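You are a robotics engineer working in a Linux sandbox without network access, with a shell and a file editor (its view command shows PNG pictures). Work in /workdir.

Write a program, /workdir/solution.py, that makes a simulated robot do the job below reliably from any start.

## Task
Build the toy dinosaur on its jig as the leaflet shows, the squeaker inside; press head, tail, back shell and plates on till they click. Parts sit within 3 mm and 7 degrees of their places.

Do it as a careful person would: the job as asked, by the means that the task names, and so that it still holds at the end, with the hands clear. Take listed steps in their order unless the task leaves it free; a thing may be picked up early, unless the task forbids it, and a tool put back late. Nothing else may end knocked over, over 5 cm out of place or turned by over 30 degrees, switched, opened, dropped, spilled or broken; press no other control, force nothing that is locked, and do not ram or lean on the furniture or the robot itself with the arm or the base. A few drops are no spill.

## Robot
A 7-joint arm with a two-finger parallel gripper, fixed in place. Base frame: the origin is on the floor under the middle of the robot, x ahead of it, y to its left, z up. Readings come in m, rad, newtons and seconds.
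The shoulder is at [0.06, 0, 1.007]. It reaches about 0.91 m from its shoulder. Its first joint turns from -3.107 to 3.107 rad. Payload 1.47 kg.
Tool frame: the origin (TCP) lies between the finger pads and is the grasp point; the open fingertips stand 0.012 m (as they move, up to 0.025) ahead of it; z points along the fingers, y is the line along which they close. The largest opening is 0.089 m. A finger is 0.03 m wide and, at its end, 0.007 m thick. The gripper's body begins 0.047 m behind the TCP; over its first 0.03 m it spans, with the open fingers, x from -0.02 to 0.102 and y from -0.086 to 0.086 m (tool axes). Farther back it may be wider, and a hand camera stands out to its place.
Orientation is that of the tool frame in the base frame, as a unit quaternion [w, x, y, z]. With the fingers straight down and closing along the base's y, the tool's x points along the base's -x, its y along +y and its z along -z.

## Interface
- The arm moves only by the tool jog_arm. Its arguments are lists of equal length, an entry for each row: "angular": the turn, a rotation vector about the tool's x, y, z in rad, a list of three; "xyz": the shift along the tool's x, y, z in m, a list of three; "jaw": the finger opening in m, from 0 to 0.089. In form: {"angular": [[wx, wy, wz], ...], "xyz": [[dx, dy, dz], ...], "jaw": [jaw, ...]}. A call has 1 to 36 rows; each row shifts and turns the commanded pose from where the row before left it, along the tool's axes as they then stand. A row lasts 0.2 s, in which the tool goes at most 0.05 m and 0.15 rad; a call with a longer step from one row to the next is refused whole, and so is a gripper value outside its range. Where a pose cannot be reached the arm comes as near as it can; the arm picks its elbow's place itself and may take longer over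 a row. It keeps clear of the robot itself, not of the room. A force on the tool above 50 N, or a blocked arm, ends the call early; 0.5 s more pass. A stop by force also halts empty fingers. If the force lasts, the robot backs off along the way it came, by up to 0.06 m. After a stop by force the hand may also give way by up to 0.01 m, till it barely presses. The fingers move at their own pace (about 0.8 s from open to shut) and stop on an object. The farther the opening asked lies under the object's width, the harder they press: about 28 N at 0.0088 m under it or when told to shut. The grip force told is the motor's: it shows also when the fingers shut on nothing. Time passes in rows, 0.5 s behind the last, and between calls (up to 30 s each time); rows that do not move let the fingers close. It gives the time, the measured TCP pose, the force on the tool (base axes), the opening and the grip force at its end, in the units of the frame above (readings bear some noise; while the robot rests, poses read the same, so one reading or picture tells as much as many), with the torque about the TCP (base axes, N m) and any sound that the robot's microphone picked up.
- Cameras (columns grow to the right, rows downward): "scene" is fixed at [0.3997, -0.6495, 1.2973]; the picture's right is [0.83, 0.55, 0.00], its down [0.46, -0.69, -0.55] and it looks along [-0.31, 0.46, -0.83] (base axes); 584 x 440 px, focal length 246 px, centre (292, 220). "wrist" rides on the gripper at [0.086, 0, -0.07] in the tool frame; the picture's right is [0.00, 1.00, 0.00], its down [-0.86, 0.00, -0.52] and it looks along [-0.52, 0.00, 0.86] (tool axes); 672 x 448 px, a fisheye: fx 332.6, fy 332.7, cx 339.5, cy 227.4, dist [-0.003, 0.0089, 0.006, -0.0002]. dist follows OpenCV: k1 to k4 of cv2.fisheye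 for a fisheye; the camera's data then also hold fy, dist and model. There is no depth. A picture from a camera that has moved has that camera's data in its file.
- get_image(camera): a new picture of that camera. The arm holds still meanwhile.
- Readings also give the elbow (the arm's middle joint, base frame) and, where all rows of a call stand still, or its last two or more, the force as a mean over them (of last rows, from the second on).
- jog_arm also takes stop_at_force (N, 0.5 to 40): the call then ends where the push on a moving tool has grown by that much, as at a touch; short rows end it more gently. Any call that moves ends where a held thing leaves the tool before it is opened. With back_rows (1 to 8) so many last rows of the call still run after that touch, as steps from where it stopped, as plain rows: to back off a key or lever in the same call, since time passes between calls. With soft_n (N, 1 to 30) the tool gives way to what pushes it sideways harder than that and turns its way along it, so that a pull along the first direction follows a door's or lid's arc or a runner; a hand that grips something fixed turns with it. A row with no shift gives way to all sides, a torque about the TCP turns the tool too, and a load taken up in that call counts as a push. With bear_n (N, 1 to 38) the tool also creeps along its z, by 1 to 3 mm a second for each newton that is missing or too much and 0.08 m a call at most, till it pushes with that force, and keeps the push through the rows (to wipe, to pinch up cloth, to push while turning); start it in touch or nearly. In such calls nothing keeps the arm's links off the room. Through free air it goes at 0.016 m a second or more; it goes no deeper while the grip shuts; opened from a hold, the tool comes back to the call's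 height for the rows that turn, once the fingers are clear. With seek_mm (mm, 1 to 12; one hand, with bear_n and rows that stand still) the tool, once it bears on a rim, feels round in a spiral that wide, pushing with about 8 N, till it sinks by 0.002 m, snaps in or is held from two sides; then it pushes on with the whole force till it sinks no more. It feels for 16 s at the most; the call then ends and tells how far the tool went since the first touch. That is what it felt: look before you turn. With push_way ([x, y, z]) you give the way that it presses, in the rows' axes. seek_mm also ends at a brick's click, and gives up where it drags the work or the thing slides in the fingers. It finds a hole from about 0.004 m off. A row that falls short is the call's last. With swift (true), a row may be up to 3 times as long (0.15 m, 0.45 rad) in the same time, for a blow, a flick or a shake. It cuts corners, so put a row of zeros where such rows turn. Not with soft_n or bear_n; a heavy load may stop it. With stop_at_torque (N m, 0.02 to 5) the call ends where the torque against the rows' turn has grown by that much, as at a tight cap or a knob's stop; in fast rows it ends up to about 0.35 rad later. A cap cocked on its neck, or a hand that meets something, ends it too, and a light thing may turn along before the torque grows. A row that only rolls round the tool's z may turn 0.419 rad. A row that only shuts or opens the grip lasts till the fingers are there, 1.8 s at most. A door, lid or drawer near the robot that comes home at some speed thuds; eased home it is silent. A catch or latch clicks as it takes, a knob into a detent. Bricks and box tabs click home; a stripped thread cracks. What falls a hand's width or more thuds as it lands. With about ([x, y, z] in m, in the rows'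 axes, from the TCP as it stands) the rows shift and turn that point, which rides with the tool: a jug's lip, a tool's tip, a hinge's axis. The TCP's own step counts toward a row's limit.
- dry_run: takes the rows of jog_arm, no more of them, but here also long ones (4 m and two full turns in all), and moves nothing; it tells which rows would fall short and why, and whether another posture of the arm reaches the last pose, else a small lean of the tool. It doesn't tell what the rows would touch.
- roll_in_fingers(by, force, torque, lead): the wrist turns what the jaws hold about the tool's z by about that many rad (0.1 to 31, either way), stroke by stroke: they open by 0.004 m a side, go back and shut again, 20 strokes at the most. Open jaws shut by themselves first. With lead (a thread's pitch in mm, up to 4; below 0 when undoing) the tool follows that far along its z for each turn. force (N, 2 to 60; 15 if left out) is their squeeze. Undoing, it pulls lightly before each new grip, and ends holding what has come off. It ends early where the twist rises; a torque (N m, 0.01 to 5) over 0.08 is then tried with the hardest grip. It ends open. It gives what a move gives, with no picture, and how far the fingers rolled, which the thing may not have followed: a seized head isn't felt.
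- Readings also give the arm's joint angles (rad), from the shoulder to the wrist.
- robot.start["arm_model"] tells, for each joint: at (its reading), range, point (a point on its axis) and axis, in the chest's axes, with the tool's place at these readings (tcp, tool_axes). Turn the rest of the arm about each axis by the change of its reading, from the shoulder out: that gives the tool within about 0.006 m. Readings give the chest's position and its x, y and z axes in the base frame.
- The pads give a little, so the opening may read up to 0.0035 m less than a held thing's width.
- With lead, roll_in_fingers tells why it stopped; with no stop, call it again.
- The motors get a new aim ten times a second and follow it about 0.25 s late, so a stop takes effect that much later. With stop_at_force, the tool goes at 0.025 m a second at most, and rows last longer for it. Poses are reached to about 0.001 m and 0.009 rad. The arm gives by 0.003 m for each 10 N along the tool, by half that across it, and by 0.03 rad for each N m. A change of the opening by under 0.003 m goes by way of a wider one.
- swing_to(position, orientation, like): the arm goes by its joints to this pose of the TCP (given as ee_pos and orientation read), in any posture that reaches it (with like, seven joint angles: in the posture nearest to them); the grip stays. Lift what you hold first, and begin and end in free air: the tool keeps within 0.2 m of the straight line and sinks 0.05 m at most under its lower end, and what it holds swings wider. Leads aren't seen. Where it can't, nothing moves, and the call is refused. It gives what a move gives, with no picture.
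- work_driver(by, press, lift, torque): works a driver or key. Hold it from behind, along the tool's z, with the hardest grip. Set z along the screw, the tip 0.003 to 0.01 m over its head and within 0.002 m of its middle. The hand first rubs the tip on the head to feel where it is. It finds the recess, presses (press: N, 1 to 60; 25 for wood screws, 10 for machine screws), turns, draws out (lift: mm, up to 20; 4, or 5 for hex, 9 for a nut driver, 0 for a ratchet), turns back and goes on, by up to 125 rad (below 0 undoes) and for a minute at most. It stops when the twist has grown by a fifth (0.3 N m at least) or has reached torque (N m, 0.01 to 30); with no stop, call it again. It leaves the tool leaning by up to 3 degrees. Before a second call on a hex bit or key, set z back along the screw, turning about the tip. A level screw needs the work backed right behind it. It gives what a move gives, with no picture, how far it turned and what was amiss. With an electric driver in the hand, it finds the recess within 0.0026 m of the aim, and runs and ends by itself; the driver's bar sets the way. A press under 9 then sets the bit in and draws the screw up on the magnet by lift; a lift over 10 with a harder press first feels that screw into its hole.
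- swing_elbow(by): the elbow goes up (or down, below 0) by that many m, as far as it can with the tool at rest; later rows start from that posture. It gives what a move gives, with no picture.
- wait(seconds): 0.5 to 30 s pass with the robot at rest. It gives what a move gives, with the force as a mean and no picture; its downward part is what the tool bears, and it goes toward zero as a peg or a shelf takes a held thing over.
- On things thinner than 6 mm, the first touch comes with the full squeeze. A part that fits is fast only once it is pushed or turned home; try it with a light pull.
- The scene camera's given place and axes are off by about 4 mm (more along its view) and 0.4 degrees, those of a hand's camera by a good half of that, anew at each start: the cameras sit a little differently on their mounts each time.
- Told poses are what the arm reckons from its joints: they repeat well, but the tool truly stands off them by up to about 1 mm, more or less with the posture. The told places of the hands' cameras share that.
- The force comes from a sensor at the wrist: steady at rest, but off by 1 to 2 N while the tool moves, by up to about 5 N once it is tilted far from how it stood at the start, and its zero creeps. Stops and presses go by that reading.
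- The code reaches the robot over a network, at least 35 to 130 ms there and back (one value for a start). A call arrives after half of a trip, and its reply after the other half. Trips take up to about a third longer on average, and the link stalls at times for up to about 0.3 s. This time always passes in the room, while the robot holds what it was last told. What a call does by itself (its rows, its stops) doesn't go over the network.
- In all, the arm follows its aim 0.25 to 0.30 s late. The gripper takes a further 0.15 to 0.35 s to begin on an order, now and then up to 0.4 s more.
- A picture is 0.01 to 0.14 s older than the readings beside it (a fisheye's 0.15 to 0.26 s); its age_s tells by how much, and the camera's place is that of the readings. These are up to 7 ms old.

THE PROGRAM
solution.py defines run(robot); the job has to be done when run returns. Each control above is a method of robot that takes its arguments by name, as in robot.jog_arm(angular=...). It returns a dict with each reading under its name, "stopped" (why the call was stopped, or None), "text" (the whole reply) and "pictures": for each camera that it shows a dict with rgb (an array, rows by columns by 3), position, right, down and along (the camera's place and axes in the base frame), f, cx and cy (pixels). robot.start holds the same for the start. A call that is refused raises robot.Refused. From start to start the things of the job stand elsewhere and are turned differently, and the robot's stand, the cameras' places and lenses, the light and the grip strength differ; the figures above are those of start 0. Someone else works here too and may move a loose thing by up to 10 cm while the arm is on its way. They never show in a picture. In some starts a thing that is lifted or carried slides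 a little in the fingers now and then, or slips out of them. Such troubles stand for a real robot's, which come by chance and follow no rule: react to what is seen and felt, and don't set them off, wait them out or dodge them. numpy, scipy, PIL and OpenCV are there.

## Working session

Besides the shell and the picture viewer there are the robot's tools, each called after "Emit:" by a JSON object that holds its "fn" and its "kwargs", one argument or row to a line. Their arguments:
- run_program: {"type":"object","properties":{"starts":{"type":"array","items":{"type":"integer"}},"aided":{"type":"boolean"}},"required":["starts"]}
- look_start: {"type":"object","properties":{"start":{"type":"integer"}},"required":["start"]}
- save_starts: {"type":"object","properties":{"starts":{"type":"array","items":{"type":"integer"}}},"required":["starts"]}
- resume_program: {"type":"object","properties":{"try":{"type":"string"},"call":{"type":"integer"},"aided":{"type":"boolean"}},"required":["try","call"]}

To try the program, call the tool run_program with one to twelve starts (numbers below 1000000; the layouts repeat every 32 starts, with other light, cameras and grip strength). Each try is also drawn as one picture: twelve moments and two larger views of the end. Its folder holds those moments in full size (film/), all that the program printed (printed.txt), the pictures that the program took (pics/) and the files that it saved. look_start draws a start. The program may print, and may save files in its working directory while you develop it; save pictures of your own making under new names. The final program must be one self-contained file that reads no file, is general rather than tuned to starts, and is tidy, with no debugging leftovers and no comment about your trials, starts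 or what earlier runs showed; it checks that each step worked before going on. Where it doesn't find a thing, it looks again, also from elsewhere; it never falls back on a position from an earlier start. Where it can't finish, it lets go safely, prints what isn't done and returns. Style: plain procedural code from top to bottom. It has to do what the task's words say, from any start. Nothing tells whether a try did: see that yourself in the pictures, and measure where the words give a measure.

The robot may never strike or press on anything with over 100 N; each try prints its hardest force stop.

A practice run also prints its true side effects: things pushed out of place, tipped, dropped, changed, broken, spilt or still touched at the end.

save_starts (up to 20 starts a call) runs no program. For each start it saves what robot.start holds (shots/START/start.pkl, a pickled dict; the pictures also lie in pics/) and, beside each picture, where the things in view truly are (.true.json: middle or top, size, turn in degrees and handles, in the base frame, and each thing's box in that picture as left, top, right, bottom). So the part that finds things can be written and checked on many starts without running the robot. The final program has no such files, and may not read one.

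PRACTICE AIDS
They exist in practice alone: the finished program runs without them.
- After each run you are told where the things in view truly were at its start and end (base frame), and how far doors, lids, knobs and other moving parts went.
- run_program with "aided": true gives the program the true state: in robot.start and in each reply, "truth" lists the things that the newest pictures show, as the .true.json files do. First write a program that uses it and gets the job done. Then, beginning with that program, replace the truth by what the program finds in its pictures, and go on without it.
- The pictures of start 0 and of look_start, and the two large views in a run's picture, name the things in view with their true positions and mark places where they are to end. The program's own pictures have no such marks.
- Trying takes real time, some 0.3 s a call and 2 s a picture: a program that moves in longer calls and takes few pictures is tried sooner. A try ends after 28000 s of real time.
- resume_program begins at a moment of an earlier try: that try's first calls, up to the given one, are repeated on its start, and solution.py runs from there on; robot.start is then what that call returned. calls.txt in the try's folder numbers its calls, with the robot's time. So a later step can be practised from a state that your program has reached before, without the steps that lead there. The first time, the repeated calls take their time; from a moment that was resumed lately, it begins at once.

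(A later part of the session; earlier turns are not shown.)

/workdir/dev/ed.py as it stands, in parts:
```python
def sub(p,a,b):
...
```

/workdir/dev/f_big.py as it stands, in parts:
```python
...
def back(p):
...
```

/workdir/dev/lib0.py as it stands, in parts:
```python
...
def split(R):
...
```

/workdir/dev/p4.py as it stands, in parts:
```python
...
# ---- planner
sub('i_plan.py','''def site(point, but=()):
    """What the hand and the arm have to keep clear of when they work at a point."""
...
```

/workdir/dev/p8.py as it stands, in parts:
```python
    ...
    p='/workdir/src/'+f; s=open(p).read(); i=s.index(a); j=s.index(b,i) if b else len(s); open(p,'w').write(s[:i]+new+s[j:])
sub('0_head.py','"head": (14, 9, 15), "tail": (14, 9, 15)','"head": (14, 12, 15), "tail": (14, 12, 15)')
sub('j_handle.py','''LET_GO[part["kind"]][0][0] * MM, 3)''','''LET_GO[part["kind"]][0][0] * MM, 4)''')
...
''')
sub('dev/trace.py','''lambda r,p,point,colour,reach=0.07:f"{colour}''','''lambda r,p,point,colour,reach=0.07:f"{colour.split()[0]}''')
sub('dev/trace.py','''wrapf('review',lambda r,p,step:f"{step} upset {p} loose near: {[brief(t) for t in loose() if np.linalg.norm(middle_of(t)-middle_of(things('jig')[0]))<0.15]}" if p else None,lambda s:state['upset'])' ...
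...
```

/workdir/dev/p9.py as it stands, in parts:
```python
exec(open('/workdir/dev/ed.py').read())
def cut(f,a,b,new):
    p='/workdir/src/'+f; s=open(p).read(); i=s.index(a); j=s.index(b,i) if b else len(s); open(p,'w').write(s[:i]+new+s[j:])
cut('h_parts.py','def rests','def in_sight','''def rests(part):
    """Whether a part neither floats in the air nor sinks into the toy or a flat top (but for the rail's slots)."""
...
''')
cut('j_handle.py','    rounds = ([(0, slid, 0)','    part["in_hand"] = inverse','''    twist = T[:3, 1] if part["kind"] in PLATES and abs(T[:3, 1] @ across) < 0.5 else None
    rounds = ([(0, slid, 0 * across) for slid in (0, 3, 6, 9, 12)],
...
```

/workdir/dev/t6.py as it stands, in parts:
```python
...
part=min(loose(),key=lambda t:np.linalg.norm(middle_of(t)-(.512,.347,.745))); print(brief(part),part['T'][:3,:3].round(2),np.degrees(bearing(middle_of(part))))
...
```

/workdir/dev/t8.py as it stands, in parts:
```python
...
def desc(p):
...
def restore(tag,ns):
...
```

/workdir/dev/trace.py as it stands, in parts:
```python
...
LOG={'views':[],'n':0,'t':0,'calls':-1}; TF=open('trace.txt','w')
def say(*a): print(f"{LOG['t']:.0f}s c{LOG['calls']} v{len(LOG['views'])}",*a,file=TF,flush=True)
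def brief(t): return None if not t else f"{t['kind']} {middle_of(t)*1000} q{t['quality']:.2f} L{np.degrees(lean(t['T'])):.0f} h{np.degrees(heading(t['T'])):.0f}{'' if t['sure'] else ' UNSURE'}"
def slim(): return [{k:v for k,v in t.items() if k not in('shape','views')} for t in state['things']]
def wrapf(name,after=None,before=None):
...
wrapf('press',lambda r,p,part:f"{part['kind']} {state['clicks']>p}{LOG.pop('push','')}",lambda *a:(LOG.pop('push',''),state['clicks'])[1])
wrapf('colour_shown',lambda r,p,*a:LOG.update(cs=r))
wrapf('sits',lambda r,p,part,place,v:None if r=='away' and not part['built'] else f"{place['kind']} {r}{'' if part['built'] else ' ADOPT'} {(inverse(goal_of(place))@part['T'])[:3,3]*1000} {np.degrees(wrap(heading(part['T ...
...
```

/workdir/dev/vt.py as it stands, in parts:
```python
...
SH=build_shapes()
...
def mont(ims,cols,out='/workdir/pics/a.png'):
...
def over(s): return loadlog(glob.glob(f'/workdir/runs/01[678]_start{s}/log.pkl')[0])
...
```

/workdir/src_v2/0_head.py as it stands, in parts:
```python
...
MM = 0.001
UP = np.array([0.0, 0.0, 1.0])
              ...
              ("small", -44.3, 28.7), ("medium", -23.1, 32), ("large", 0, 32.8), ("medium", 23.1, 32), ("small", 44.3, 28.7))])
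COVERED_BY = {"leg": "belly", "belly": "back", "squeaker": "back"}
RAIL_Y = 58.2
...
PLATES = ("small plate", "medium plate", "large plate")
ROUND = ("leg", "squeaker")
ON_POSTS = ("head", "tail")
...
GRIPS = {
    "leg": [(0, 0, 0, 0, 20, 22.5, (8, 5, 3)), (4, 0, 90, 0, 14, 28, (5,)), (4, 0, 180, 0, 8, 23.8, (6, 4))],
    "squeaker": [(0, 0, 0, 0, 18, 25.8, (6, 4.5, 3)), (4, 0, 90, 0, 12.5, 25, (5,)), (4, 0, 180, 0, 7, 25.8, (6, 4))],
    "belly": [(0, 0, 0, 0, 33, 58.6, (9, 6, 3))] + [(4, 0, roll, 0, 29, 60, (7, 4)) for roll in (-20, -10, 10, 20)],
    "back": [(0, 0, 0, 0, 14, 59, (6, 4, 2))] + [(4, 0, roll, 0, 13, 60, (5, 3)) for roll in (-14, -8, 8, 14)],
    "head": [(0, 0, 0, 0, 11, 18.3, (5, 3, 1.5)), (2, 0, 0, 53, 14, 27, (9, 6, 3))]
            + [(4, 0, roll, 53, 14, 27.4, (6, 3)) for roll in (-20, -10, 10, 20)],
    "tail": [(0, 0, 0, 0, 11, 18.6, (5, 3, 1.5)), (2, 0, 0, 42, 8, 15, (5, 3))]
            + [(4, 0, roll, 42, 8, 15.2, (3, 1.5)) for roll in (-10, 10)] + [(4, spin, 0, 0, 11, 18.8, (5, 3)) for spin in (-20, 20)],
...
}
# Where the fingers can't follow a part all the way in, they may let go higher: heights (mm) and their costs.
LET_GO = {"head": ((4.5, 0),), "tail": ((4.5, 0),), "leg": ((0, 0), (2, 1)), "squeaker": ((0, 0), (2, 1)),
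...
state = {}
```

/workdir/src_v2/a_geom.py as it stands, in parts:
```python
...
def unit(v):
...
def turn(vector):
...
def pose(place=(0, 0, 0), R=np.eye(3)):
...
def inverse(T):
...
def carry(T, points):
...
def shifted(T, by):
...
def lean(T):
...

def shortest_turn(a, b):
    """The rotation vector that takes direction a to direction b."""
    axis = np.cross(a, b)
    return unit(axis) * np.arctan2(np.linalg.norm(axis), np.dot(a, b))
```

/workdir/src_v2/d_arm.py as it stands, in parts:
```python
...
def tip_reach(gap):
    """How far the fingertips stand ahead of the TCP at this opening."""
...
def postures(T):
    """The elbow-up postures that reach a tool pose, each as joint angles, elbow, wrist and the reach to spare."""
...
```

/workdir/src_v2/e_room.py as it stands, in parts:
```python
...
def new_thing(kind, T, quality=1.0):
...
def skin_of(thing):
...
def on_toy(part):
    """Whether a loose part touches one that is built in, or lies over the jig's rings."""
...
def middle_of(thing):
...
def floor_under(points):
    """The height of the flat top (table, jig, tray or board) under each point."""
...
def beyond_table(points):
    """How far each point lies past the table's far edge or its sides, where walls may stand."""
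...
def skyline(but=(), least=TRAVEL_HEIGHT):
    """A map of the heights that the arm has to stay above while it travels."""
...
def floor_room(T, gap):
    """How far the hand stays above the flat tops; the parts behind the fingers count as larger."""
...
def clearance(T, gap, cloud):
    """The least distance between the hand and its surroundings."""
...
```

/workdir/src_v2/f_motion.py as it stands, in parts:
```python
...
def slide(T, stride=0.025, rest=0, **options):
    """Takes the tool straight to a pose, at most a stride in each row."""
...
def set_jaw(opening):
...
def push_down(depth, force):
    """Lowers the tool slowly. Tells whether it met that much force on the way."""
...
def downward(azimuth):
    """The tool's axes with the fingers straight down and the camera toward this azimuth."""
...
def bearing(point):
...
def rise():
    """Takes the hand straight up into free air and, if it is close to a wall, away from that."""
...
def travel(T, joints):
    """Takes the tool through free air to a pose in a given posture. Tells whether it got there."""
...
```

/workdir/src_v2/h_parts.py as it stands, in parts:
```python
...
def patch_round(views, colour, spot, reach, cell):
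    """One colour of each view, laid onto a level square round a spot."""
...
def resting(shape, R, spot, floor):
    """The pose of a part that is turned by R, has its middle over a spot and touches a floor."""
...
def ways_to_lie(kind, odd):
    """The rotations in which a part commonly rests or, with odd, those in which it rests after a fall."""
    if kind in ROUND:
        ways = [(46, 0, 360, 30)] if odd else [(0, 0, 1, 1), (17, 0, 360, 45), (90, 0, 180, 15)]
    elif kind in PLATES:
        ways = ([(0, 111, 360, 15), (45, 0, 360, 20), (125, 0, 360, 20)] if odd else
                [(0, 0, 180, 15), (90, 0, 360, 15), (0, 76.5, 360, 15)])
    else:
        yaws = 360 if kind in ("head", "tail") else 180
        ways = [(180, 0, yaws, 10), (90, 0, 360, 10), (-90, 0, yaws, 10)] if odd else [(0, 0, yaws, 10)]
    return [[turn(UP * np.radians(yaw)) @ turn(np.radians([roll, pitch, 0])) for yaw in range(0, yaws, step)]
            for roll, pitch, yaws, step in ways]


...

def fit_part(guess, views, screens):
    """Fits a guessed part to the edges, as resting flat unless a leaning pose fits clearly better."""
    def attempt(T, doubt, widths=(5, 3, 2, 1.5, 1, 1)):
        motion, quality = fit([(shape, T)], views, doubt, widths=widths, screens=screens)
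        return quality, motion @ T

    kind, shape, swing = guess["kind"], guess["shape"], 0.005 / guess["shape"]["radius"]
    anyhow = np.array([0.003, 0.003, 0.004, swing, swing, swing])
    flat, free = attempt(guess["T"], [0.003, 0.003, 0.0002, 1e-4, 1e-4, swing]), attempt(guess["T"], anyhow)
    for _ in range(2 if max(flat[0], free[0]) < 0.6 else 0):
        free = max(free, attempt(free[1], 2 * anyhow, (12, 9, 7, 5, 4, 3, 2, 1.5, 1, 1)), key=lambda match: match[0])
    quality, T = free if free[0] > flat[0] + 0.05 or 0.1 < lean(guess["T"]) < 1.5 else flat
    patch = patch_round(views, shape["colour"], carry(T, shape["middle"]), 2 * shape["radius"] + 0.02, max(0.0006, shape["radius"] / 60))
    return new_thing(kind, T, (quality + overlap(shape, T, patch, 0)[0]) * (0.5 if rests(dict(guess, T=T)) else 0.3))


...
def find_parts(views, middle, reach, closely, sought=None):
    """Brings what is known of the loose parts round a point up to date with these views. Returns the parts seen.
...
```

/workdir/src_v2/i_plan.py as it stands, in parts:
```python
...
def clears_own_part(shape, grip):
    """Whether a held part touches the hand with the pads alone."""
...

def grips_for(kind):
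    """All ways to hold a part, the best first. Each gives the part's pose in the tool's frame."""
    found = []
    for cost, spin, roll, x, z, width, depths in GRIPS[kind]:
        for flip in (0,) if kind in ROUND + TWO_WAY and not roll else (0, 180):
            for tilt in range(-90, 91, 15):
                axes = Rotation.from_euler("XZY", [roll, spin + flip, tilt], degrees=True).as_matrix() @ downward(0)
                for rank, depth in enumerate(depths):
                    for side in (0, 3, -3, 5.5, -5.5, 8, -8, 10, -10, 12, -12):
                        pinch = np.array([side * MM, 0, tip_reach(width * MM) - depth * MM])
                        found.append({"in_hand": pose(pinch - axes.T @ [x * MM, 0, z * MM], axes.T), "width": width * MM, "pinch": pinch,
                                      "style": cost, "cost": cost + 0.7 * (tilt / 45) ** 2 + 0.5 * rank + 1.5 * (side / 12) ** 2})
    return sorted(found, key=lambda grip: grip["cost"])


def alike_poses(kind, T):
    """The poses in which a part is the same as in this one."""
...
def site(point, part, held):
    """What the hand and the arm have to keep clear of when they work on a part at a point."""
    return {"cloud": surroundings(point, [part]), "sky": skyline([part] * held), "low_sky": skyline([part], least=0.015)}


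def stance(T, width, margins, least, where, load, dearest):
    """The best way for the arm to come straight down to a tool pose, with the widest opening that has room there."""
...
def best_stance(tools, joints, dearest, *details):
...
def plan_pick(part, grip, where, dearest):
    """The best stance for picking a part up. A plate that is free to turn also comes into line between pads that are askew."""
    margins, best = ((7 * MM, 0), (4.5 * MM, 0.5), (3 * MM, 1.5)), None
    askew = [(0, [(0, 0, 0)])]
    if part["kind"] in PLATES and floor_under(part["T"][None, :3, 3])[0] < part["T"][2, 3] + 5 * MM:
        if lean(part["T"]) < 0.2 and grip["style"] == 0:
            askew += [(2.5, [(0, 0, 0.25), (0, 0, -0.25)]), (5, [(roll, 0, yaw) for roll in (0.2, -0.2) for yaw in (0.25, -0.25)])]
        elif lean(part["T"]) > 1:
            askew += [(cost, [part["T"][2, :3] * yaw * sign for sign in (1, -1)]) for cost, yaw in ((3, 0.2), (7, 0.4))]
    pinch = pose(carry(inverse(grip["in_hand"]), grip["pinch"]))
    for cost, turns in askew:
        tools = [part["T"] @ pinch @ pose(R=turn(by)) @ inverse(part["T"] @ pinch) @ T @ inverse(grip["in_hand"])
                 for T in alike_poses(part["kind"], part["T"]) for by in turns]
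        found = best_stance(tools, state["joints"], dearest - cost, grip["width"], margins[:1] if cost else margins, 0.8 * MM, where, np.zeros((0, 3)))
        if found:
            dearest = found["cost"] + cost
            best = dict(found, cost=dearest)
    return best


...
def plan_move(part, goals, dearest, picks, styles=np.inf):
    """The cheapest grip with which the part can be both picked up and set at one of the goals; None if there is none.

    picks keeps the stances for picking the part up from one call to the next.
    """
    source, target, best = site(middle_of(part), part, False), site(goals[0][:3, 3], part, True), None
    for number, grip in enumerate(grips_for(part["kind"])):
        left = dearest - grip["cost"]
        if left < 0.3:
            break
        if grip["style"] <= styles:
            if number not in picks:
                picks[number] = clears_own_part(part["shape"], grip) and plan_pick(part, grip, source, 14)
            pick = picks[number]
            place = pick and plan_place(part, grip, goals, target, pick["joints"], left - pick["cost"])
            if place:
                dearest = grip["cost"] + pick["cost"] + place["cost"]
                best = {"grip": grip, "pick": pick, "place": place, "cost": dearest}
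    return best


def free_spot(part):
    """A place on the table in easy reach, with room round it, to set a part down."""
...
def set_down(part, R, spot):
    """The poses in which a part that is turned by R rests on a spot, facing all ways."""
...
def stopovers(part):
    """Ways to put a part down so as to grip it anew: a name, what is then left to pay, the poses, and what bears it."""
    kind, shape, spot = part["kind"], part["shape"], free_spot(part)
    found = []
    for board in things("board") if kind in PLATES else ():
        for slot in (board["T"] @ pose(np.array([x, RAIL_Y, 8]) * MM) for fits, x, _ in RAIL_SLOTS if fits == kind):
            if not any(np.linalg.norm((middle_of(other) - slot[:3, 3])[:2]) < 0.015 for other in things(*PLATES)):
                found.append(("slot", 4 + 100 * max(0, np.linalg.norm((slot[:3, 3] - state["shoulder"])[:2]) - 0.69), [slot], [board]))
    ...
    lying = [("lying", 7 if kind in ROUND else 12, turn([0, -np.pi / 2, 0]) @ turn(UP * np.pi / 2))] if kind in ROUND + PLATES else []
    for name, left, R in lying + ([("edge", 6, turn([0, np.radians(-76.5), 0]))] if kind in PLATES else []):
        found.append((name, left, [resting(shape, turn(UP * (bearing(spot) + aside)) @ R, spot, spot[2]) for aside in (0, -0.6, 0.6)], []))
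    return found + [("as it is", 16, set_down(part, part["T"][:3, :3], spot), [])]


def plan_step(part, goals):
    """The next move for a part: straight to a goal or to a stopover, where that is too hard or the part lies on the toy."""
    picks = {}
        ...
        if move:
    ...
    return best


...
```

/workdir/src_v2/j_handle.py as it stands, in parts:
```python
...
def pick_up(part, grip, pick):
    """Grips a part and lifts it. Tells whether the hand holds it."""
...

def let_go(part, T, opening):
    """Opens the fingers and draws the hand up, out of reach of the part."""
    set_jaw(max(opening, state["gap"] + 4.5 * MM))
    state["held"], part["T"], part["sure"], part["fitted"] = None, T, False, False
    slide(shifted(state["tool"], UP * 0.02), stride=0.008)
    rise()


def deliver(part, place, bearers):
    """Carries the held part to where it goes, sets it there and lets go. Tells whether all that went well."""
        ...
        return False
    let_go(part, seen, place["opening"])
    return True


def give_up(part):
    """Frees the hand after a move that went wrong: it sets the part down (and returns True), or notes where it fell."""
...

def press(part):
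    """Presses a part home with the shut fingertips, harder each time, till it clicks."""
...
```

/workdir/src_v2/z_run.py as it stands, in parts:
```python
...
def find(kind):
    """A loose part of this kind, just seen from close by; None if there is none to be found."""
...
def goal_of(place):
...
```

```bash
cd /workdir && cat > /tmp/e2.py <<'EOF'
exec(open('/workdir/dev/ed.py').read())
sub('h_parts.py','''def fit_part(guess, views, screens):''','''def settled(shape, T):
    """The pose of a plate that lies quite flat on its face or its edge, if this pose is close to such a one."""
    middle, edge = carry(T, shape["middle"]), np.radians(PLATE_EDGE)
    for up in ((0, 1, 0), (0, -1, 0), (np.sin(edge), 0, np.cos(edge)), (-np.sin(edge), 0, np.cos(edge))):
        flat = resting(shape, turn(shortest_turn(T[:3, :3] @ up, UP)) @ T[:3, :3], middle, floor_under(middle[None])[0])
        if T[2, :3] @ up > 0.99 and np.abs(carry(flat, shape["points"]) - carry(T, shape["points"])).max() < 1.8 * MM:
            return flat
    return T


def fit_part(guess, views, screens):''')
sub('h_parts.py','''    patch = patch_round(views, shape["colour"], carry(T, shape["middle"]), 2''','''    T = settled(shape, T) if kind in PLATES else T
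    patch = patch_round(views, shape["colour"], carry(T, shape["middle"]), 2''')
sub('h_parts.py','(0, 76.5, 360, 15)','(0, PLATE_EDGE, 360, 15)')
sub('i_plan.py','np.radians(-76.5)','np.radians(-PLATE_EDGE)')
sub('0_head.py','''ROUND = ("leg", "squeaker")''','''PLATE_EDGE = 76.5
ROUND = ("leg", "squeaker")''')
sub('0_head.py','COVERED_BY = {"leg": "belly", "belly": "back", "squeaker": "back"}','COVERED_BY = {"leg": "belly", "belly": "back", "squeaker": "back", "head": "back", "tail": "back"}')
sub('0_head.py','(2, 0, 0, 53, 14, 27, (9, 6, 3))','(3.5, 0, 0, 53, 14, 27, (9, 6, 3))')
sub('0_head.py','(2, 0, 0, 42, 8, 15, (5, 3))','(3.5, 0, 0, 42, 8, 15, (5, 3))')
EOF
python3 /tmp/e2.py; cat > dev/t9.py <<'EOF'
exec(open('/workdir/dev/t8.py').read().split("if __name__")[0])
L,V=restore('024_start121',[61,62])
seen=find_parts(V,np.array([.445,.714,.753]),0.07,True,'tail'); part=seen[0]
print(brief(part),beyond_table(skin_of(part)).max(),np.linalg.norm((middle_of(part)-state['shoulder'])[:2]),np.degrees(bearing(middle_of(part))))
mont([V[0]['rgb'][::-1,::-1],V[1]['rgb'][::-1,::-1]],2)
where=site(middle_of(part),part,False); n=0
from collections import Counter; C=Counter()
for g in grips_for('tail'):
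    T=part['T']@inverse(g['in_hand'])
    why='own' if not clears_own_part(part['shape'],g) else 'floor' if floor_room(T,g['width'])<0.0008 else 'reach' if not postures(T) else 'clear' if clearance(T,g['width']+0.006,where['cloud'])<0.0008 else 'ok' if plan_pick(part,g,where,14) else 'other'
    C[why]+=1
    if why in('other','ok') and n<12: n+=1; print(why,g['style'],g['pinch']*1000,np.degrees(np.arccos(-T[2,2])),[round(p['spare'],3) for p in postures(T)])
print(C)
EOF
OMP_NUM_THREADS=1 timeout 550 python3 dev/t9.py
```

```text
tail [444.5 713.9 753. ] q0.80 L0 h121 -0.21701132837585058 0.8108090900788902 61.696147426353264
Counter({'own': 1730, 'floor': 1197, 'reach': 744, 'clear': 47})
```

View /workdir/pics/a.png

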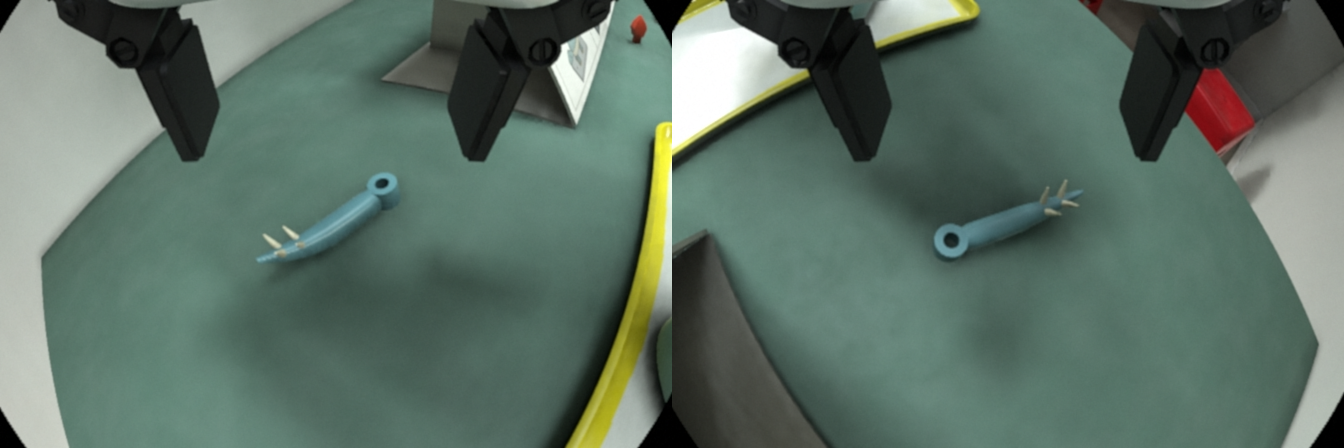

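```bash
cd /workdir && cat > /tmp/e3.py <<'EOF'
exec(open('/workdir/dev/ed.py').read())
sub('a_geom.py','''def shortest_turn(a, b):''','''def roll_of(T):
    """How far a part is rolled over about its x."""
    return np.arctan2(T[2, 1], T[2, 2])


def shortest_turn(a, b):''')
sub('0_head.py','''# Where the fingers can't follow''','''# Where along its x (mm) a long part that has rolled over is gripped; at the first of these it is rolled back.
WAISTS = {"head": (22, 53), "tail": (30, 45), "belly": (0, 33, -33), "back": (0, 33, -33)}
# Where the fingers can't follow''')
sub('i_plan.py','''def grips_for(kind):
    """All ways to hold a part, the best first. Each gives the part's pose in the tool's frame."""
    found = []
    for cost, spin, roll, x, z, width, depths in GRIPS[kind]:
''','''def waist(part, x, half):
    """The points of a part's surface (in its own frame) that lie within half of x along it, all in mm."""
    skin = part["shape"]["skin"] / MM
    return skin[np.abs(skin[:, 0] - x) < half]


def level_grips(part):
    """Grips as in GRIPS, straight across a long part that has rolled over."""
    roll, found = roll_of(part["T"]), []
    for x in WAISTS.get(part["kind"], ()) if abs(roll) > 0.4 else ():
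        points = waist(part, x, 6)
        found.append((5, 0, -np.degrees(roll), x, (points[:, 2].min() + points[:, 2].max()) / 2,
                      np.ptp(points @ [0, np.cos(roll), -np.sin(roll)]), (9, 5, 3)))
    return found


def grips_for(part):
    """All ways to hold a part, the best first. Each gives the part's pose in the tool's frame."""
    kind, found = part["kind"], []
    for cost, spin, roll, x, z, width, depths in GRIPS[kind] + level_grips(part):
''')
sub('i_plan.py','enumerate(grips_for(part["kind"]))','enumerate(grips_for(part))')
sub('i_plan.py','''    """The best stance for picking a part up. A plate that is free to turn also comes into line between pads that are askew."""
    margins, best = ((7 * MM, 0), (4.5 * MM, 0.5), (3 * MM, 1.5)), None
    askew = [(0, [(0, 0, 0)])]
    if part["kind"] in PLATES and floor_under(part["T"][None, :3, 3])[0] < part["T"][2, 3] + 5 * MM:
        if lean(part["T"]) < 0.2 and grip["style"] == 0:
            askew += [(2.5, [(0, 0, 0.25), (0, 0, -0.25)]), (5, [(roll, 0, yaw) for roll in (0.2, -0.2) for yaw in (0.25, -0.25)])]
        elif lean(part["T"]) > 1:
            askew += [(cost, [part["T"][2, :3] * yaw * sign for sign in (1, -1)]) for cost, yaw in ((3, 0.2), (7, 0.4))]
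    pinch = pose(carry(inverse(grip["in_hand"]), grip["pinch"]))
    for cost, turns in askew:
        tools = [part["T"] @ pinch @ pose(R=turn(by)) @ inverse(part["T"] @ pinch) @ T @ inverse(grip["in_hand"])
                 for T in alike_poses(part["kind"], part["T"]) for by in turns]
        found = best_stance(tools, state["joints"], dearest - cost, grip["width"], margins[:1] if cost else margins, 0.8 * MM, where, np.zeros((0, 3)))
''','''    """The best stance for picking a part up. One that is free to turn also comes into line between pads that are askew."""
    margins, up, best = ((7 * MM, 0), (4.5 * MM, 0.5), (3 * MM, 1.5)), part["T"][2, :3], None
    askew = [(0, [(0, 0, 0)], margins)]
    if part["kind"] in PLATES and floor_under(part["T"][None, :3, 3])[0] < part["T"][2, 3] + 5 * MM:
        if lean(part["T"]) < 0.2 and grip["style"] == 0:
            askew += [(2.5, [(0, 0, 0.25), (0, 0, -0.25)], margins[:1]),
                      (5, [(roll, 0, yaw) for roll in (0.2, -0.2) for yaw in (0.25, -0.25)], margins[:1])]
        elif lean(part["T"]) > 1:
            askew += [(cost, [up * yaw, -up * yaw], margins[:1]) for cost, yaw in ((3, 0.2), (7, 0.4))]
    elif part["kind"] in WAISTS and where["free"]:
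        askew += [(cost, [up * yaw, -up * yaw], ((margin * MM, 0),)) for cost, yaw, margin in ((6, 0.3, 10), (9, 0.55, 14.5))]
    pinch = pose(carry(inverse(grip["in_hand"]), grip["pinch"]))
    for cost, turns, margins in askew:
        tools = [part["T"] @ pinch @ pose(R=turn(by)) @ inverse(part["T"] @ pinch) @ T @ inverse(grip["in_hand"])
                 for T in alike_poses(part["kind"], part["T"]) for by in turns]
        found = best_stance(tools, state["joints"], dearest - cost, grip["width"], margins, 0.8 * MM, where, np.zeros((0, 3)))
''')
sub('i_plan.py','''"sky": skyline([part] * held), "low_sky": skyline([part], least=0.015)}''','''"sky": skyline([part] * held), "low_sky": skyline([part], least=0.015),
            "free": not held and not on_toy(part)}''')
sub('i_plan.py','''def plan_step(part, goals):''','''def plan_roll(part):
    """A stance and a level stroke with which the shut fingertips roll a head or a tail back toward its foot."""
    T, skin = part["T"], skin_of(part)
    points = carry(T, waist(part, WAISTS[part["kind"]][0], 7) * MM)
    top, where = np.append(points.mean(0)[:2], points[:, 2].max()), site(middle_of(part), part, False)
    others = cKDTree(where["cloud"][where["cloud"][:, 2] > skin[:, 2].min() + 2.5 * MM, :3])
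    across = unit(np.cross(UP, T[:3, 0]))
    for way in (way for way in (across, -across) if way @ T[:3, 2] < 0.35 and where["free"]):
        rolled = np.vstack([skin + far * way for far in (0.01, 0.02)])
        if np.ptp(floor_under(rolled)) > 0 or others.query(rolled, distance_upper_bound=3 * MM)[0].min() < 1:
            continue
        for tilt in (0, 0.35, -0.35):
            for R in (turn(way * tilt) @ downward(np.arctan2(way[1], way[0]) + yaw) for yaw in (0, np.pi)):
                tool = pose(top - 11 * MM * way - R[:, 2] * (tip_reach(0) + 7 * MM * abs(tilt)), R)
                stances = [stance(shifted(tool, far * way), 0, ((0, 0),), 2 * MM, where, np.zeros((0, 3)), 3) for far in (0, ROLL_STROKE)]
                if all(stances):
                    return dict(stances[0], stroke=ROLL_STROKE * way)
    return None


def plan_step(part, goals):''')
sub('0_head.py','''# Where the fingers can't follow''','''ROLL_STROKE = 0.034
# Where the fingers can't follow''')
sub('j_handle.py','''def press(part):''','''def roll_over(part, stance):
    """Rolls a part along under the shut fingertips."""
    set_jaw(0)
    if travel(stance["above"], stance["joints"]):
        slide(shifted(stance["tool"], UP * 6 * MM), stride=0.005, stop_at_force=4)
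        if push_down(10 * MM, 1.5):
            slide(shifted(state["tool"], stance["stroke"]), stride=0.003, stop_at_force=14)
        rise()
    part.update(sure=False, fitted=False, looks=0)


def press(part):''')
EOF
python3 /tmp/e3.py; cat > dev/t9.py <<'EOF'
exec(open('/workdir/dev/t8.py').read().split("if __name__")[0])
L,V=restore('024_start121',[61,62])
seen=find_parts(V,np.array([.445,.714,.753]),0.07,True,'tail'); part=seen[0]
goals=[goal_of(p) for p in state['places'] if p['kind']=='tail']
t0=time.time(); print(desc(plan_step(part,goals)),time.time()-t0)
spot=free_spot(part); print(spot)
for kind in('tail','head','belly','back'):
  for roll in (90,-90,180):
    p=new_thing(kind,resting(SH[kind],turn(UP*0.7)@turn([np.radians(roll),0,0]),spot,spot[2])); state['things'].append(p)
    g=level_grips(p); gg=[x for x in grips_for(p) if x['style']==5][0]; T=p['T']@inverse(gg['in_hand'])
    t0=time.time(); r=plan_roll(p) if kind in ON_POSTS else None
    print(kind,roll,np.round([x[2:6] for x in g],1).tolist(),T[:3,2].round(2),r and (r['stroke'],p['T'][:3,2]),desc(plan_step(p,goals)),round(time.time()-t0),flush=True)
    state['things'].pop()
EOF
OMP_NUM_THREADS=1 timeout 550 python3 dev/t9.py
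```

```text
 c12.4(p9.3 q1.6) y0 s-8 d3 t30/30 m14 6.967818737030029
[0.4775 0.1275 0.7399]
tail 90 [[-90.0, 30.0, 7.6, 14.2], [-90.0, 45.0, 8.3, 15.0]] [ 0.  0. -1.] (array([-0.0219,  0.026 ,  0.    ]), array([ 0.6442, -0.7648,  0.    ])) as it is c21.6(p0.1 q0.0) y5 s0 d5 t0/0 m7 14
tail -90 [[90.0, 30.0, 7.6, 14.2], [90.0, 45.0, 8.3, 15.0]] [ 0.  0. -1.] (array([ 0.0219, -0.026 , -0.    ]), array([-0.6442,  0.7648,  0.    ])) as it is c21.6(p0.1 q0.0) y5 s0 d5 t0/0 m7 14
tail 180 [[-180.0, 30.0, 7.6, 15.4], [-180.0, 45.0, 8.3, 15.0]] [ 0.  0. -1.] (array([-0.0219,  0.026 ,  0.    ]), array([ 0., -0., -1.])) as it is c21.1(p0.1 q0.0) y5 s0 d9 t0/0 m7 13
head 90 [[-90.0, 22.0, 7.7, 15.4], [-90.0, 53.0, 14.8, 29.6]] [ 0.  0. -1.] (array([-0.0219,  0.026 ,  0.    ]), array([ 0.6442, -0.7648,  0.    ])) as it is c21.1(p0.1 q0.0) y5 s0 d9 t0/0 m7 15
head -90 [[90.0, 22.0, 7.7, 15.4], [90.0, 53.0, 14.8, 29.6]] [ 0.  0. -1.] (array([ 0.0219, -0.026 , -0.    ]), array([-0.6442,  0.7648,  0.    ])) as it is c21.1(p0.1 q0.0) y5 s0 d9 t0/0 m7 15
head 180 [[-180.0, 22.0, 7.7, 18.5], [-180.0, 53.0, 14.8, 27.3]] [ 0.  0. -1.] (array([-0.0219,  0.026 ,  0.    ]), array([ 0., -0., -1.])) as it is c21.1(p0.1 q0.0) y5 s0 d9 t0/0 m7 15
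belly 90 [[-90.0, 0.0, 23.2, 29.7], [-90.0, 33.0, 19.0, 38.0], [-90.0, -33.0, 19.0, 38.0]] [ 0.  0. -1.] None as it is c21.1(p0.1 q0.0) y5 s0 d9 t0/0 m7 25
belly -90 [[90.0, 0.0, 23.2, 29.7], [90.0, 33.0, 19.0, 38.0], [90.0, -33.0, 19.0, 38.0]] [ 0.  0. -1.] None as it is c21.1(p0.1 q0.0) y5 s0 d9 t0/0 m7 25
belly 180 [[-180.0, 0.0, 23.2, 59.5], [-180.0, 33.0, 19.0, 57.3], [-180.0, -33.0, 19.0, 57.3]] [ 0.  0. -1.] None as it is c21.1(p0.1 q0.0) y5 s0 d9 t0/0 m7 22
back 90 [[-90.0, 0.0, 21.2, 42.3], [-90.0, 33.0, 20.4, 40.9], [-90.0, -33.0, 20.4, 40.9]] [ 0.  0. -1.] None as it is c21.1(p0.1 q0.0) y5 s0 d9 t0/0 m7 34
back -90 [[90.0, 0.0, 21.2, 42.3], [90.0, 33.0, 20.4, 40.9], [90.0, -33.0, 20.4, 40.9]] [ 0.  0. -1.] None as it is c21.1(p0.1 q0.0) y5 s0 d9 t0/0 m7 37
back 180 [[-180.0, 0.0, 21.2, 59.6], [-180.0, 33.0, 20.4, 57.3], [-180.0, -33.0, 20.4, 57.3]] [ 0.  0. -1.] None as it is c21.1(p0.1 q0.0) y5 s0 d9 t0/0 m7 30
```

```bash
cd /workdir && cat > /tmp/e4.py <<'EOF'
exec(open('/workdir/dev/ed.py').read())
sub('i_plan.py','''    return found + [("as it is"''','''    if kind in ("belly", "back") and abs(roll_of(part["T"])) > 0.4:
        for left, tipped in ((5, (0, 0.5, 0)), (7, (0, 0.9, 0)), (8, (0.5, 0, 0))):
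            found.append(("tipped", left, set_down(part, turn(tipped), spot) + set_down(part, turn(np.negative(tipped)), spot), []))
    return found + [("as it is"''')
sub('j_handle.py','''def let_go(part, T, opening):
    """Opens the fingers and draws the hand up, out of reach of the part."""''','''def let_go(part, T, opening, away):
    """Opens the fingers and draws the hand away, out of reach of the part."""''')
sub('j_handle.py','''    state["held"], part["T"], part["sure"], part["fitted"] = None, T, False, False
    slide(shifted(state["tool"], UP * 0.02), stride=0.008)''','''    state["held"], part["T"], part["sure"], part["fitted"] = None, T, False, False
    slide(shifted(state["tool"], away), stride=0.008)''')
sub('j_handle.py','let_go(part, seen, place["opening"])','let_go(part, seen, place["opening"], UP * 0.02 if bearers else -0.03 * state["tool"][:3, 2])')
sub('dev/trace.py',"L{np.degrees(lean(t['T'])):.0f} h","L{np.degrees(lean(t['T'])):.0f}{' r%.0f'%np.degrees(roll_of(t['T'])) if t['kind'] in WAISTS and lean(t['T'])>0.2 else ''} h")
sub('dev/trace.py',"wrapf('colour_shown'","wrapf('roll_over',lambda r,p,part,s:f\"{LOG.pop('push','')} moved {LOG.pop('slid','')}\",lambda *a:LOG.pop('push',''))\nwrapf('slide',lambda r,p,T,**k:LOG.update(slid=f\"{np.linalg.norm(state['tool'][:3,3]-p)*1000:.0f} F{LOG['last']['force']}\") if k.get('stop_at_force')==14 else None,lambda *a,**k:state['tool'][:3,3])\nwrapf('colour_shown'")
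EOF
python3 /tmp/e4.py; cat > dev/roll.py <<'EOF'


# dev: rolling experiment
def move_to(part,poses,extra=()):
    keep=GRIPS[part['kind']]; GRIPS[part['kind']]=list(extra) or keep
    plan=plan_move(part,poses,30,{}); GRIPS[part['kind']]=keep
    say('MOVE',desc(plan)); state['last_seen']=None
    if plan:
        if not(pick_up(part,plan['grip'],plan['pick']) and deliver(part,plan['place'],[])) and state['held']: give_up(part)
        part['looks']=0
def build():
    for kind in ('head','tail'):
        part=find(kind); move_to(part,set_down(part,np.eye(3),free_spot(part)))
        for k in range(5):
            part=find(kind)
            if not part: break
            plan=plan_roll(part); state['last_seen']=None
            if plan: roll_over(part,plan)
            else: say('NO ROLL'); move_to(part,set_down(part,part['T'][:3,:3],free_spot(part)))
        find(kind)
    for kind,z in (('belly',22),('back',18)):
        part=find(kind); move_to(part,set_down(part,np.eye(3),free_spot(part)))
        part=find(kind); spot=free_spot(part)
        move_to(part,sum([set_down(part,turn([0,p,0]),spot) for p in (2.2,-2.2)],[]),[(0,0,0,x,z,56.5,(9,5)) for x in (33,-33)])
        for k in range(3):
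            part=find(kind)
            if not part or lean(part['T'])<0.2: break
            plan=plan_step(part,[pose((0.5,0,2))]); state['last_seen']=None
            if plan:
                if not(pick_up(part,plan['grip'],plan['pick']) and deliver(part,plan['place'],[])) and state['held']: give_up(part)
                part['looks']=0
EOF
./mk.sh dev/trace.py dev/roll.py
```

```text
2245 solution.py
```

Emit:
{"fn": "run_program", "kwargs": {
  "starts": [12,14,19,22],
  "aided": true
}}

```text
start 12: the program ran to its end; ended at 1681 s after 827 calls; force stops 0; side effects: none; picture: runs/025_start12/film.png
truly, at the start (base frame, m): figure jig middle [0.46, -0.145, 0.75], turned -90.0 degrees; cream belly shell middle [0.313, 0.175, 0.759], turned 78.0 degrees; dinosaur leg middle [0.544, -0.316, 0.76], turned -120.0 degrees; dinosaur leg middle [0.337, -0.137, 0.754], turned -136.0 degrees; dinosaur leg middle [0.603, -0.276, 0.754], turned -61.0 degrees; dinosaur leg middle [0.416, -0.412, 0.76], turned -79.0 degrees; black squeaker middle [0.636, -0.399, 0.752], turned 87.0 degrees; dinosaur head middle [0.321, -0.078, 0.755], turned 9.0 degrees; dinosaur tail middle [0.636, 0.15, 0.755], turned -102.0 degrees; teal back shell middle [0.486, 0.256, 0.765], turned -157.0 degrees; small red back plate middle [0.621, -0.211, 0.754], turned -127.0 degrees; medium red back plate middle [0.554, -0.259, 0.758], turned -92.0 degrees; large red back plate middle [0.518, -0.405, 0.769], turned -90.0 degrees; medium red back plate middle [0.474, -0.46, 0.764], turned 38.0 degrees; small red back plate middle [0.501, -0.588, 0.754], turned 142.0 degrees; white parts board middle [0.46, -0.405, 0.749], turned -90.0 degrees
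truly, at the end (base frame, m): figure jig middle [0.46, -0.145, 0.75], turned -90.0 degrees; cream belly shell middle [0.602, -0.084, 0.759], turned -87.0 degrees; dinosaur leg middle [0.544, -0.316, 0.76], turned -120.0 degrees; dinosaur leg middle [0.337, -0.137, 0.754], turned -136.0 degrees; dinosaur leg middle [0.603, -0.276, 0.754], turned -61.0 degrees; dinosaur leg middle [0.416, -0.412, 0.76], turned -79.0 degrees; black squeaker middle [0.636, -0.399, 0.752], turned 87.0 degrees; dinosaur head middle [0.329, 0.363, 0.755], turned 1.0 degrees; dinosaur tail middle [0.685, 0.181, 0.749], turned -63.0 degrees; teal back shell middle [0.881, 0.346, 0.761], turned 136.0 degrees; small red back plate middle [0.621, -0.211, 0.754], turned -127.0 degrees; medium red back plate middle [0.554, -0.259, 0.758], turned -92.0 degrees; large red back plate middle [0.518, -0.405, 0.769], turned -90.0 degrees; medium red back plate middle [0.474, -0.46, 0.764], turned 38.0 degrees; small red back plate middle [0.501, -0.588, 0.754], turned 142.0 degrees; tray of dinosaur shells middle [0.472, 0.154, 0.747], turned -88.0 degrees
Not done, not in place: leg, leg, leg, leg, belly, squeaker, head, tail, back, small plate, medium plate, large plate, medium plate, small plate

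start 14: the program ran to its end; ended at 1710 s after 823 calls; force stops 0; side effects: none; picture: runs/025_start14/film.png
truly, at the start (base frame, m): figure jig middle [0.46, -0.095, 0.75], turned -90.0 degrees; cream belly shell middle [0.388, 0.124, 0.763], turned 12.0 degrees; dinosaur leg middle [0.364, -0.15, 0.754], turned -127.0 degrees; dinosaur leg middle [0.533, -0.237, 0.754], turned -155.0 degrees; dinosaur leg middle [0.581, -0.028, 0.754], turned 65.0 degrees; dinosaur leg middle [0.602, -0.242, 0.754], turned -45.0 degrees; black squeaker middle [0.479, -0.233, 0.752], turned -85.0 degrees; dinosaur head middle [0.301, 0.248, 0.755], turned 70.0 degrees; dinosaur tail middle [0.642, 0.258, 0.755], turned 131.0 degrees; teal back shell middle [0.457, 0.288, 0.766], turned -111.0 degrees; small red back plate middle [0.485, -0.326, 0.76], turned -109.0 degrees; medium red back plate middle [0.585, -0.437, 0.758], turned -24.0 degrees; large red back plate middle [0.518, -0.355, 0.769], turned -90.0 degrees; medium red back plate middle [0.581, -0.538, 0.758], turned -80.0 degrees; small red back plate middle [0.469, -0.395, 0.76], turned -143.0 degrees; white parts board middle [0.46, -0.355, 0.749], turned -90.0 degrees
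truly, at the end (base frame, m): figure jig middle [0.46, -0.095, 0.75], turned -90.0 degrees; cream belly shell middle [0.614, -0.133, 0.759], turned -28.0 degrees; dinosaur leg middle [0.364, -0.15, 0.754], turned -127.0 degrees; dinosaur leg middle [0.533, -0.237, 0.754], turned -155.0 degrees; dinosaur leg middle [0.581, -0.028, 0.754], turned 65.0 degrees; dinosaur leg middle [0.602, -0.242, 0.754], turned -45.0 degrees; black squeaker middle [0.479, -0.233, 0.752], turned -85.0 degrees; dinosaur head middle [0.326, 0.439, 0.755], turned -154.0 degrees; dinosaur tail middle [0.696, 0.248, 0.749], turned 18.0 degrees; teal back shell middle [0.279, 0.356, 0.761], turned 177.0 degrees; small red back plate middle [0.485, -0.326, 0.76], turned -109.0 degrees; medium red back plate middle [0.585, -0.437, 0.758], turned -24.0 degrees; large red back plate middle [0.518, -0.355, 0.769], turned -90.0 degrees; medium red back plate middle [0.581, -0.538, 0.758], turned -80.0 degrees; small red back plate middle [0.469, -0.395, 0.76], turned -143.0 degrees; dinosaur leaflet middle [0.803, -0.139, 0.873], turned -84.0 degrees
TIME LIMIT

start 19: the program ran to its end; ended at 1702 s after 796 calls; force stops 0; side effects: none; picture: runs/025_start19/film.png
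truly, at the start (base frame, m): figure jig middle [0.46, -0.095, 0.75], turned -90.0 degrees; cream belly shell middle [0.406, 0.188, 0.763], turned -90.0 degrees; dinosaur leg middle [0.498, -0.598, 0.754], turned -70.0 degrees; dinosaur leg middle [0.483, -0.502, 0.754], turned 145.0 degrees; dinosaur leg middle [0.641, -0.247, 0.754], turned -108.0 degrees; dinosaur leg middle [0.645, -0.508, 0.754], turned -91.0 degrees; black squeaker middle [0.575, -0.043, 0.752], turned -131.0 degrees; dinosaur head middle [0.342, -0.169, 0.755], turned 46.0 degrees; dinosaur tail middle [0.398, 0.29, 0.759], turned -174.0 degrees; teal back shell middle [0.501, 0.257, 0.765], turned -92.0 degrees; small red back plate middle [0.487, -0.238, 0.754], turned 135.0 degrees; medium red back plate middle [0.638, -0.172, 0.758], turned 161.0 degrees; large red back plate middle [0.518, -0.355, 0.769], turned -90.0 degrees; medium red back plate middle [0.538, -0.527, 0.758], turned -88.0 degrees; small red back plate middle [0.593, -0.5, 0.754], turned -122.0 degrees; white parts board middle [0.46, -0.355, 0.749], turned -90.0 degrees
truly, at the end (base frame, m): figure jig middle [0.46, -0.095, 0.75], turned -90.0 degrees; cream belly shell middle [0.315, -0.37, 0.759], turned -150.0 degrees; dinosaur leg middle [0.498, -0.598, 0.754], turned -70.0 degrees; dinosaur leg middle [0.483, -0.502, 0.754], turned 145.0 degrees; dinosaur leg middle [0.645, -0.508, 0.754], turned -91.0 degrees; black squeaker middle [0.575, -0.043, 0.752], turned -131.0 degrees; dinosaur head middle [0.679, 0.301, 0.755], turned -155.0 degrees; dinosaur tail middle [0.326, 0.403, 0.755], turned -177.0 degrees; teal back shell middle [0.311, -0.373, 0.79], turned 119.0 degrees; large red back plate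 middle [0.518, -0.355, 0.769], turned -90.0 degrees; tray of dinosaur shells middle [0.46, 0.192, 0.747], turned -89.0 degrees; dinosaur leaflet middle [0.776, -0.109, 0.873], turned -91.0 degrees
TIME LIMIT

start 22: the program ran to its end; ended at 1212 s after 670 calls; force stops 0; side effects: none; picture: runs/025_start22/film.png
truly, at the start (base frame, m): figure jig middle [0.369, -0.009, 0.75], turned -159.0 degrees; cream belly shell middle [0.418, 0.433, 0.763], turned 134.0 degrees; dinosaur leg middle [0.331, -0.199, 0.754], turned -74.0 degrees; dinosaur leg middle [0.688, -0.348, 0.754], turned 167.0 degrees; dinosaur leg middle [0.573, -0.344, 0.754], turned 59.0 degrees; dinosaur leg middle [0.318, -0.144, 0.754], turned 47.0 degrees; black squeaker middle [0.562, -0.067, 0.752], turned 120.0 degrees; dinosaur head middle [0.589, 0.009, 0.755], turned -4.0 degrees; dinosaur tail middle [0.307, 0.171, 0.755], turned -118.0 degrees; teal back shell middle [0.538, 0.355, 0.765], turned -87.0 degrees; small red back plate middle [0.612, -0.199, 0.754], turned -141.0 degrees; medium red back plate middle [0.476, -0.213, 0.764], turned -160.0 degrees; large red back plate middle [0.518, -0.305, 0.769], turned -90.0 degrees; medium red back plate middle [0.436, -0.398, 0.764], turned -69.0 degrees; small red back plate middle [0.456, -0.359, 0.76], turned -36.0 degrees; dinosaur leaflet middle [0.765, -0.073, 0.873], turned -93.0 degrees
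truly, at the end (base frame, m): figure jig middle [0.369, -0.009, 0.75], turned -159.0 degrees; cream belly shell middle [0.327, 0.36, 0.759], turned -1.0 degrees; dinosaur leg middle [0.331, -0.199, 0.754], turned -74.0 degrees; dinosaur leg middle [0.688, -0.348, 0.754], turned 167.0 degrees; dinosaur leg middle [0.573, -0.344, 0.754], turned 59.0 degrees; dinosaur leg middle [0.318, -0.144, 0.754], turned 47.0 degrees; black squeaker middle [0.562, -0.067, 0.752], turned 120.0 degrees; dinosaur head middle [0.557, 0.021, 0.755], turned -3.0 degrees; dinosaur tail middle [0.48, -0.129, 0.755], turned 142.0 degrees; teal back shell middle [0.776, 0.326, 0.763], turned 123.0 degrees; small red back plate middle [0.612, -0.199, 0.754], turned -141.0 degrees; medium red back plate middle [0.476, -0.213, 0.764], turned -160.0 degrees; large red back plate middle [0.518, -0.305, 0.769], turned -90.0 degrees; medium red back plate middle [0.436, -0.398, 0.764], turned -69.0 degrees; small red back plate middle [0.456, -0.359, 0.76], turned -36.0 degrees; tray of dinosaur shells middle [0.503, 0.287, 0.747], turned -84.0 degrees
Not done, not in place: leg, leg, leg, leg, belly, squeaker, head, tail, back, small plate, medium plate, large plate, medium plate, small plate
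```

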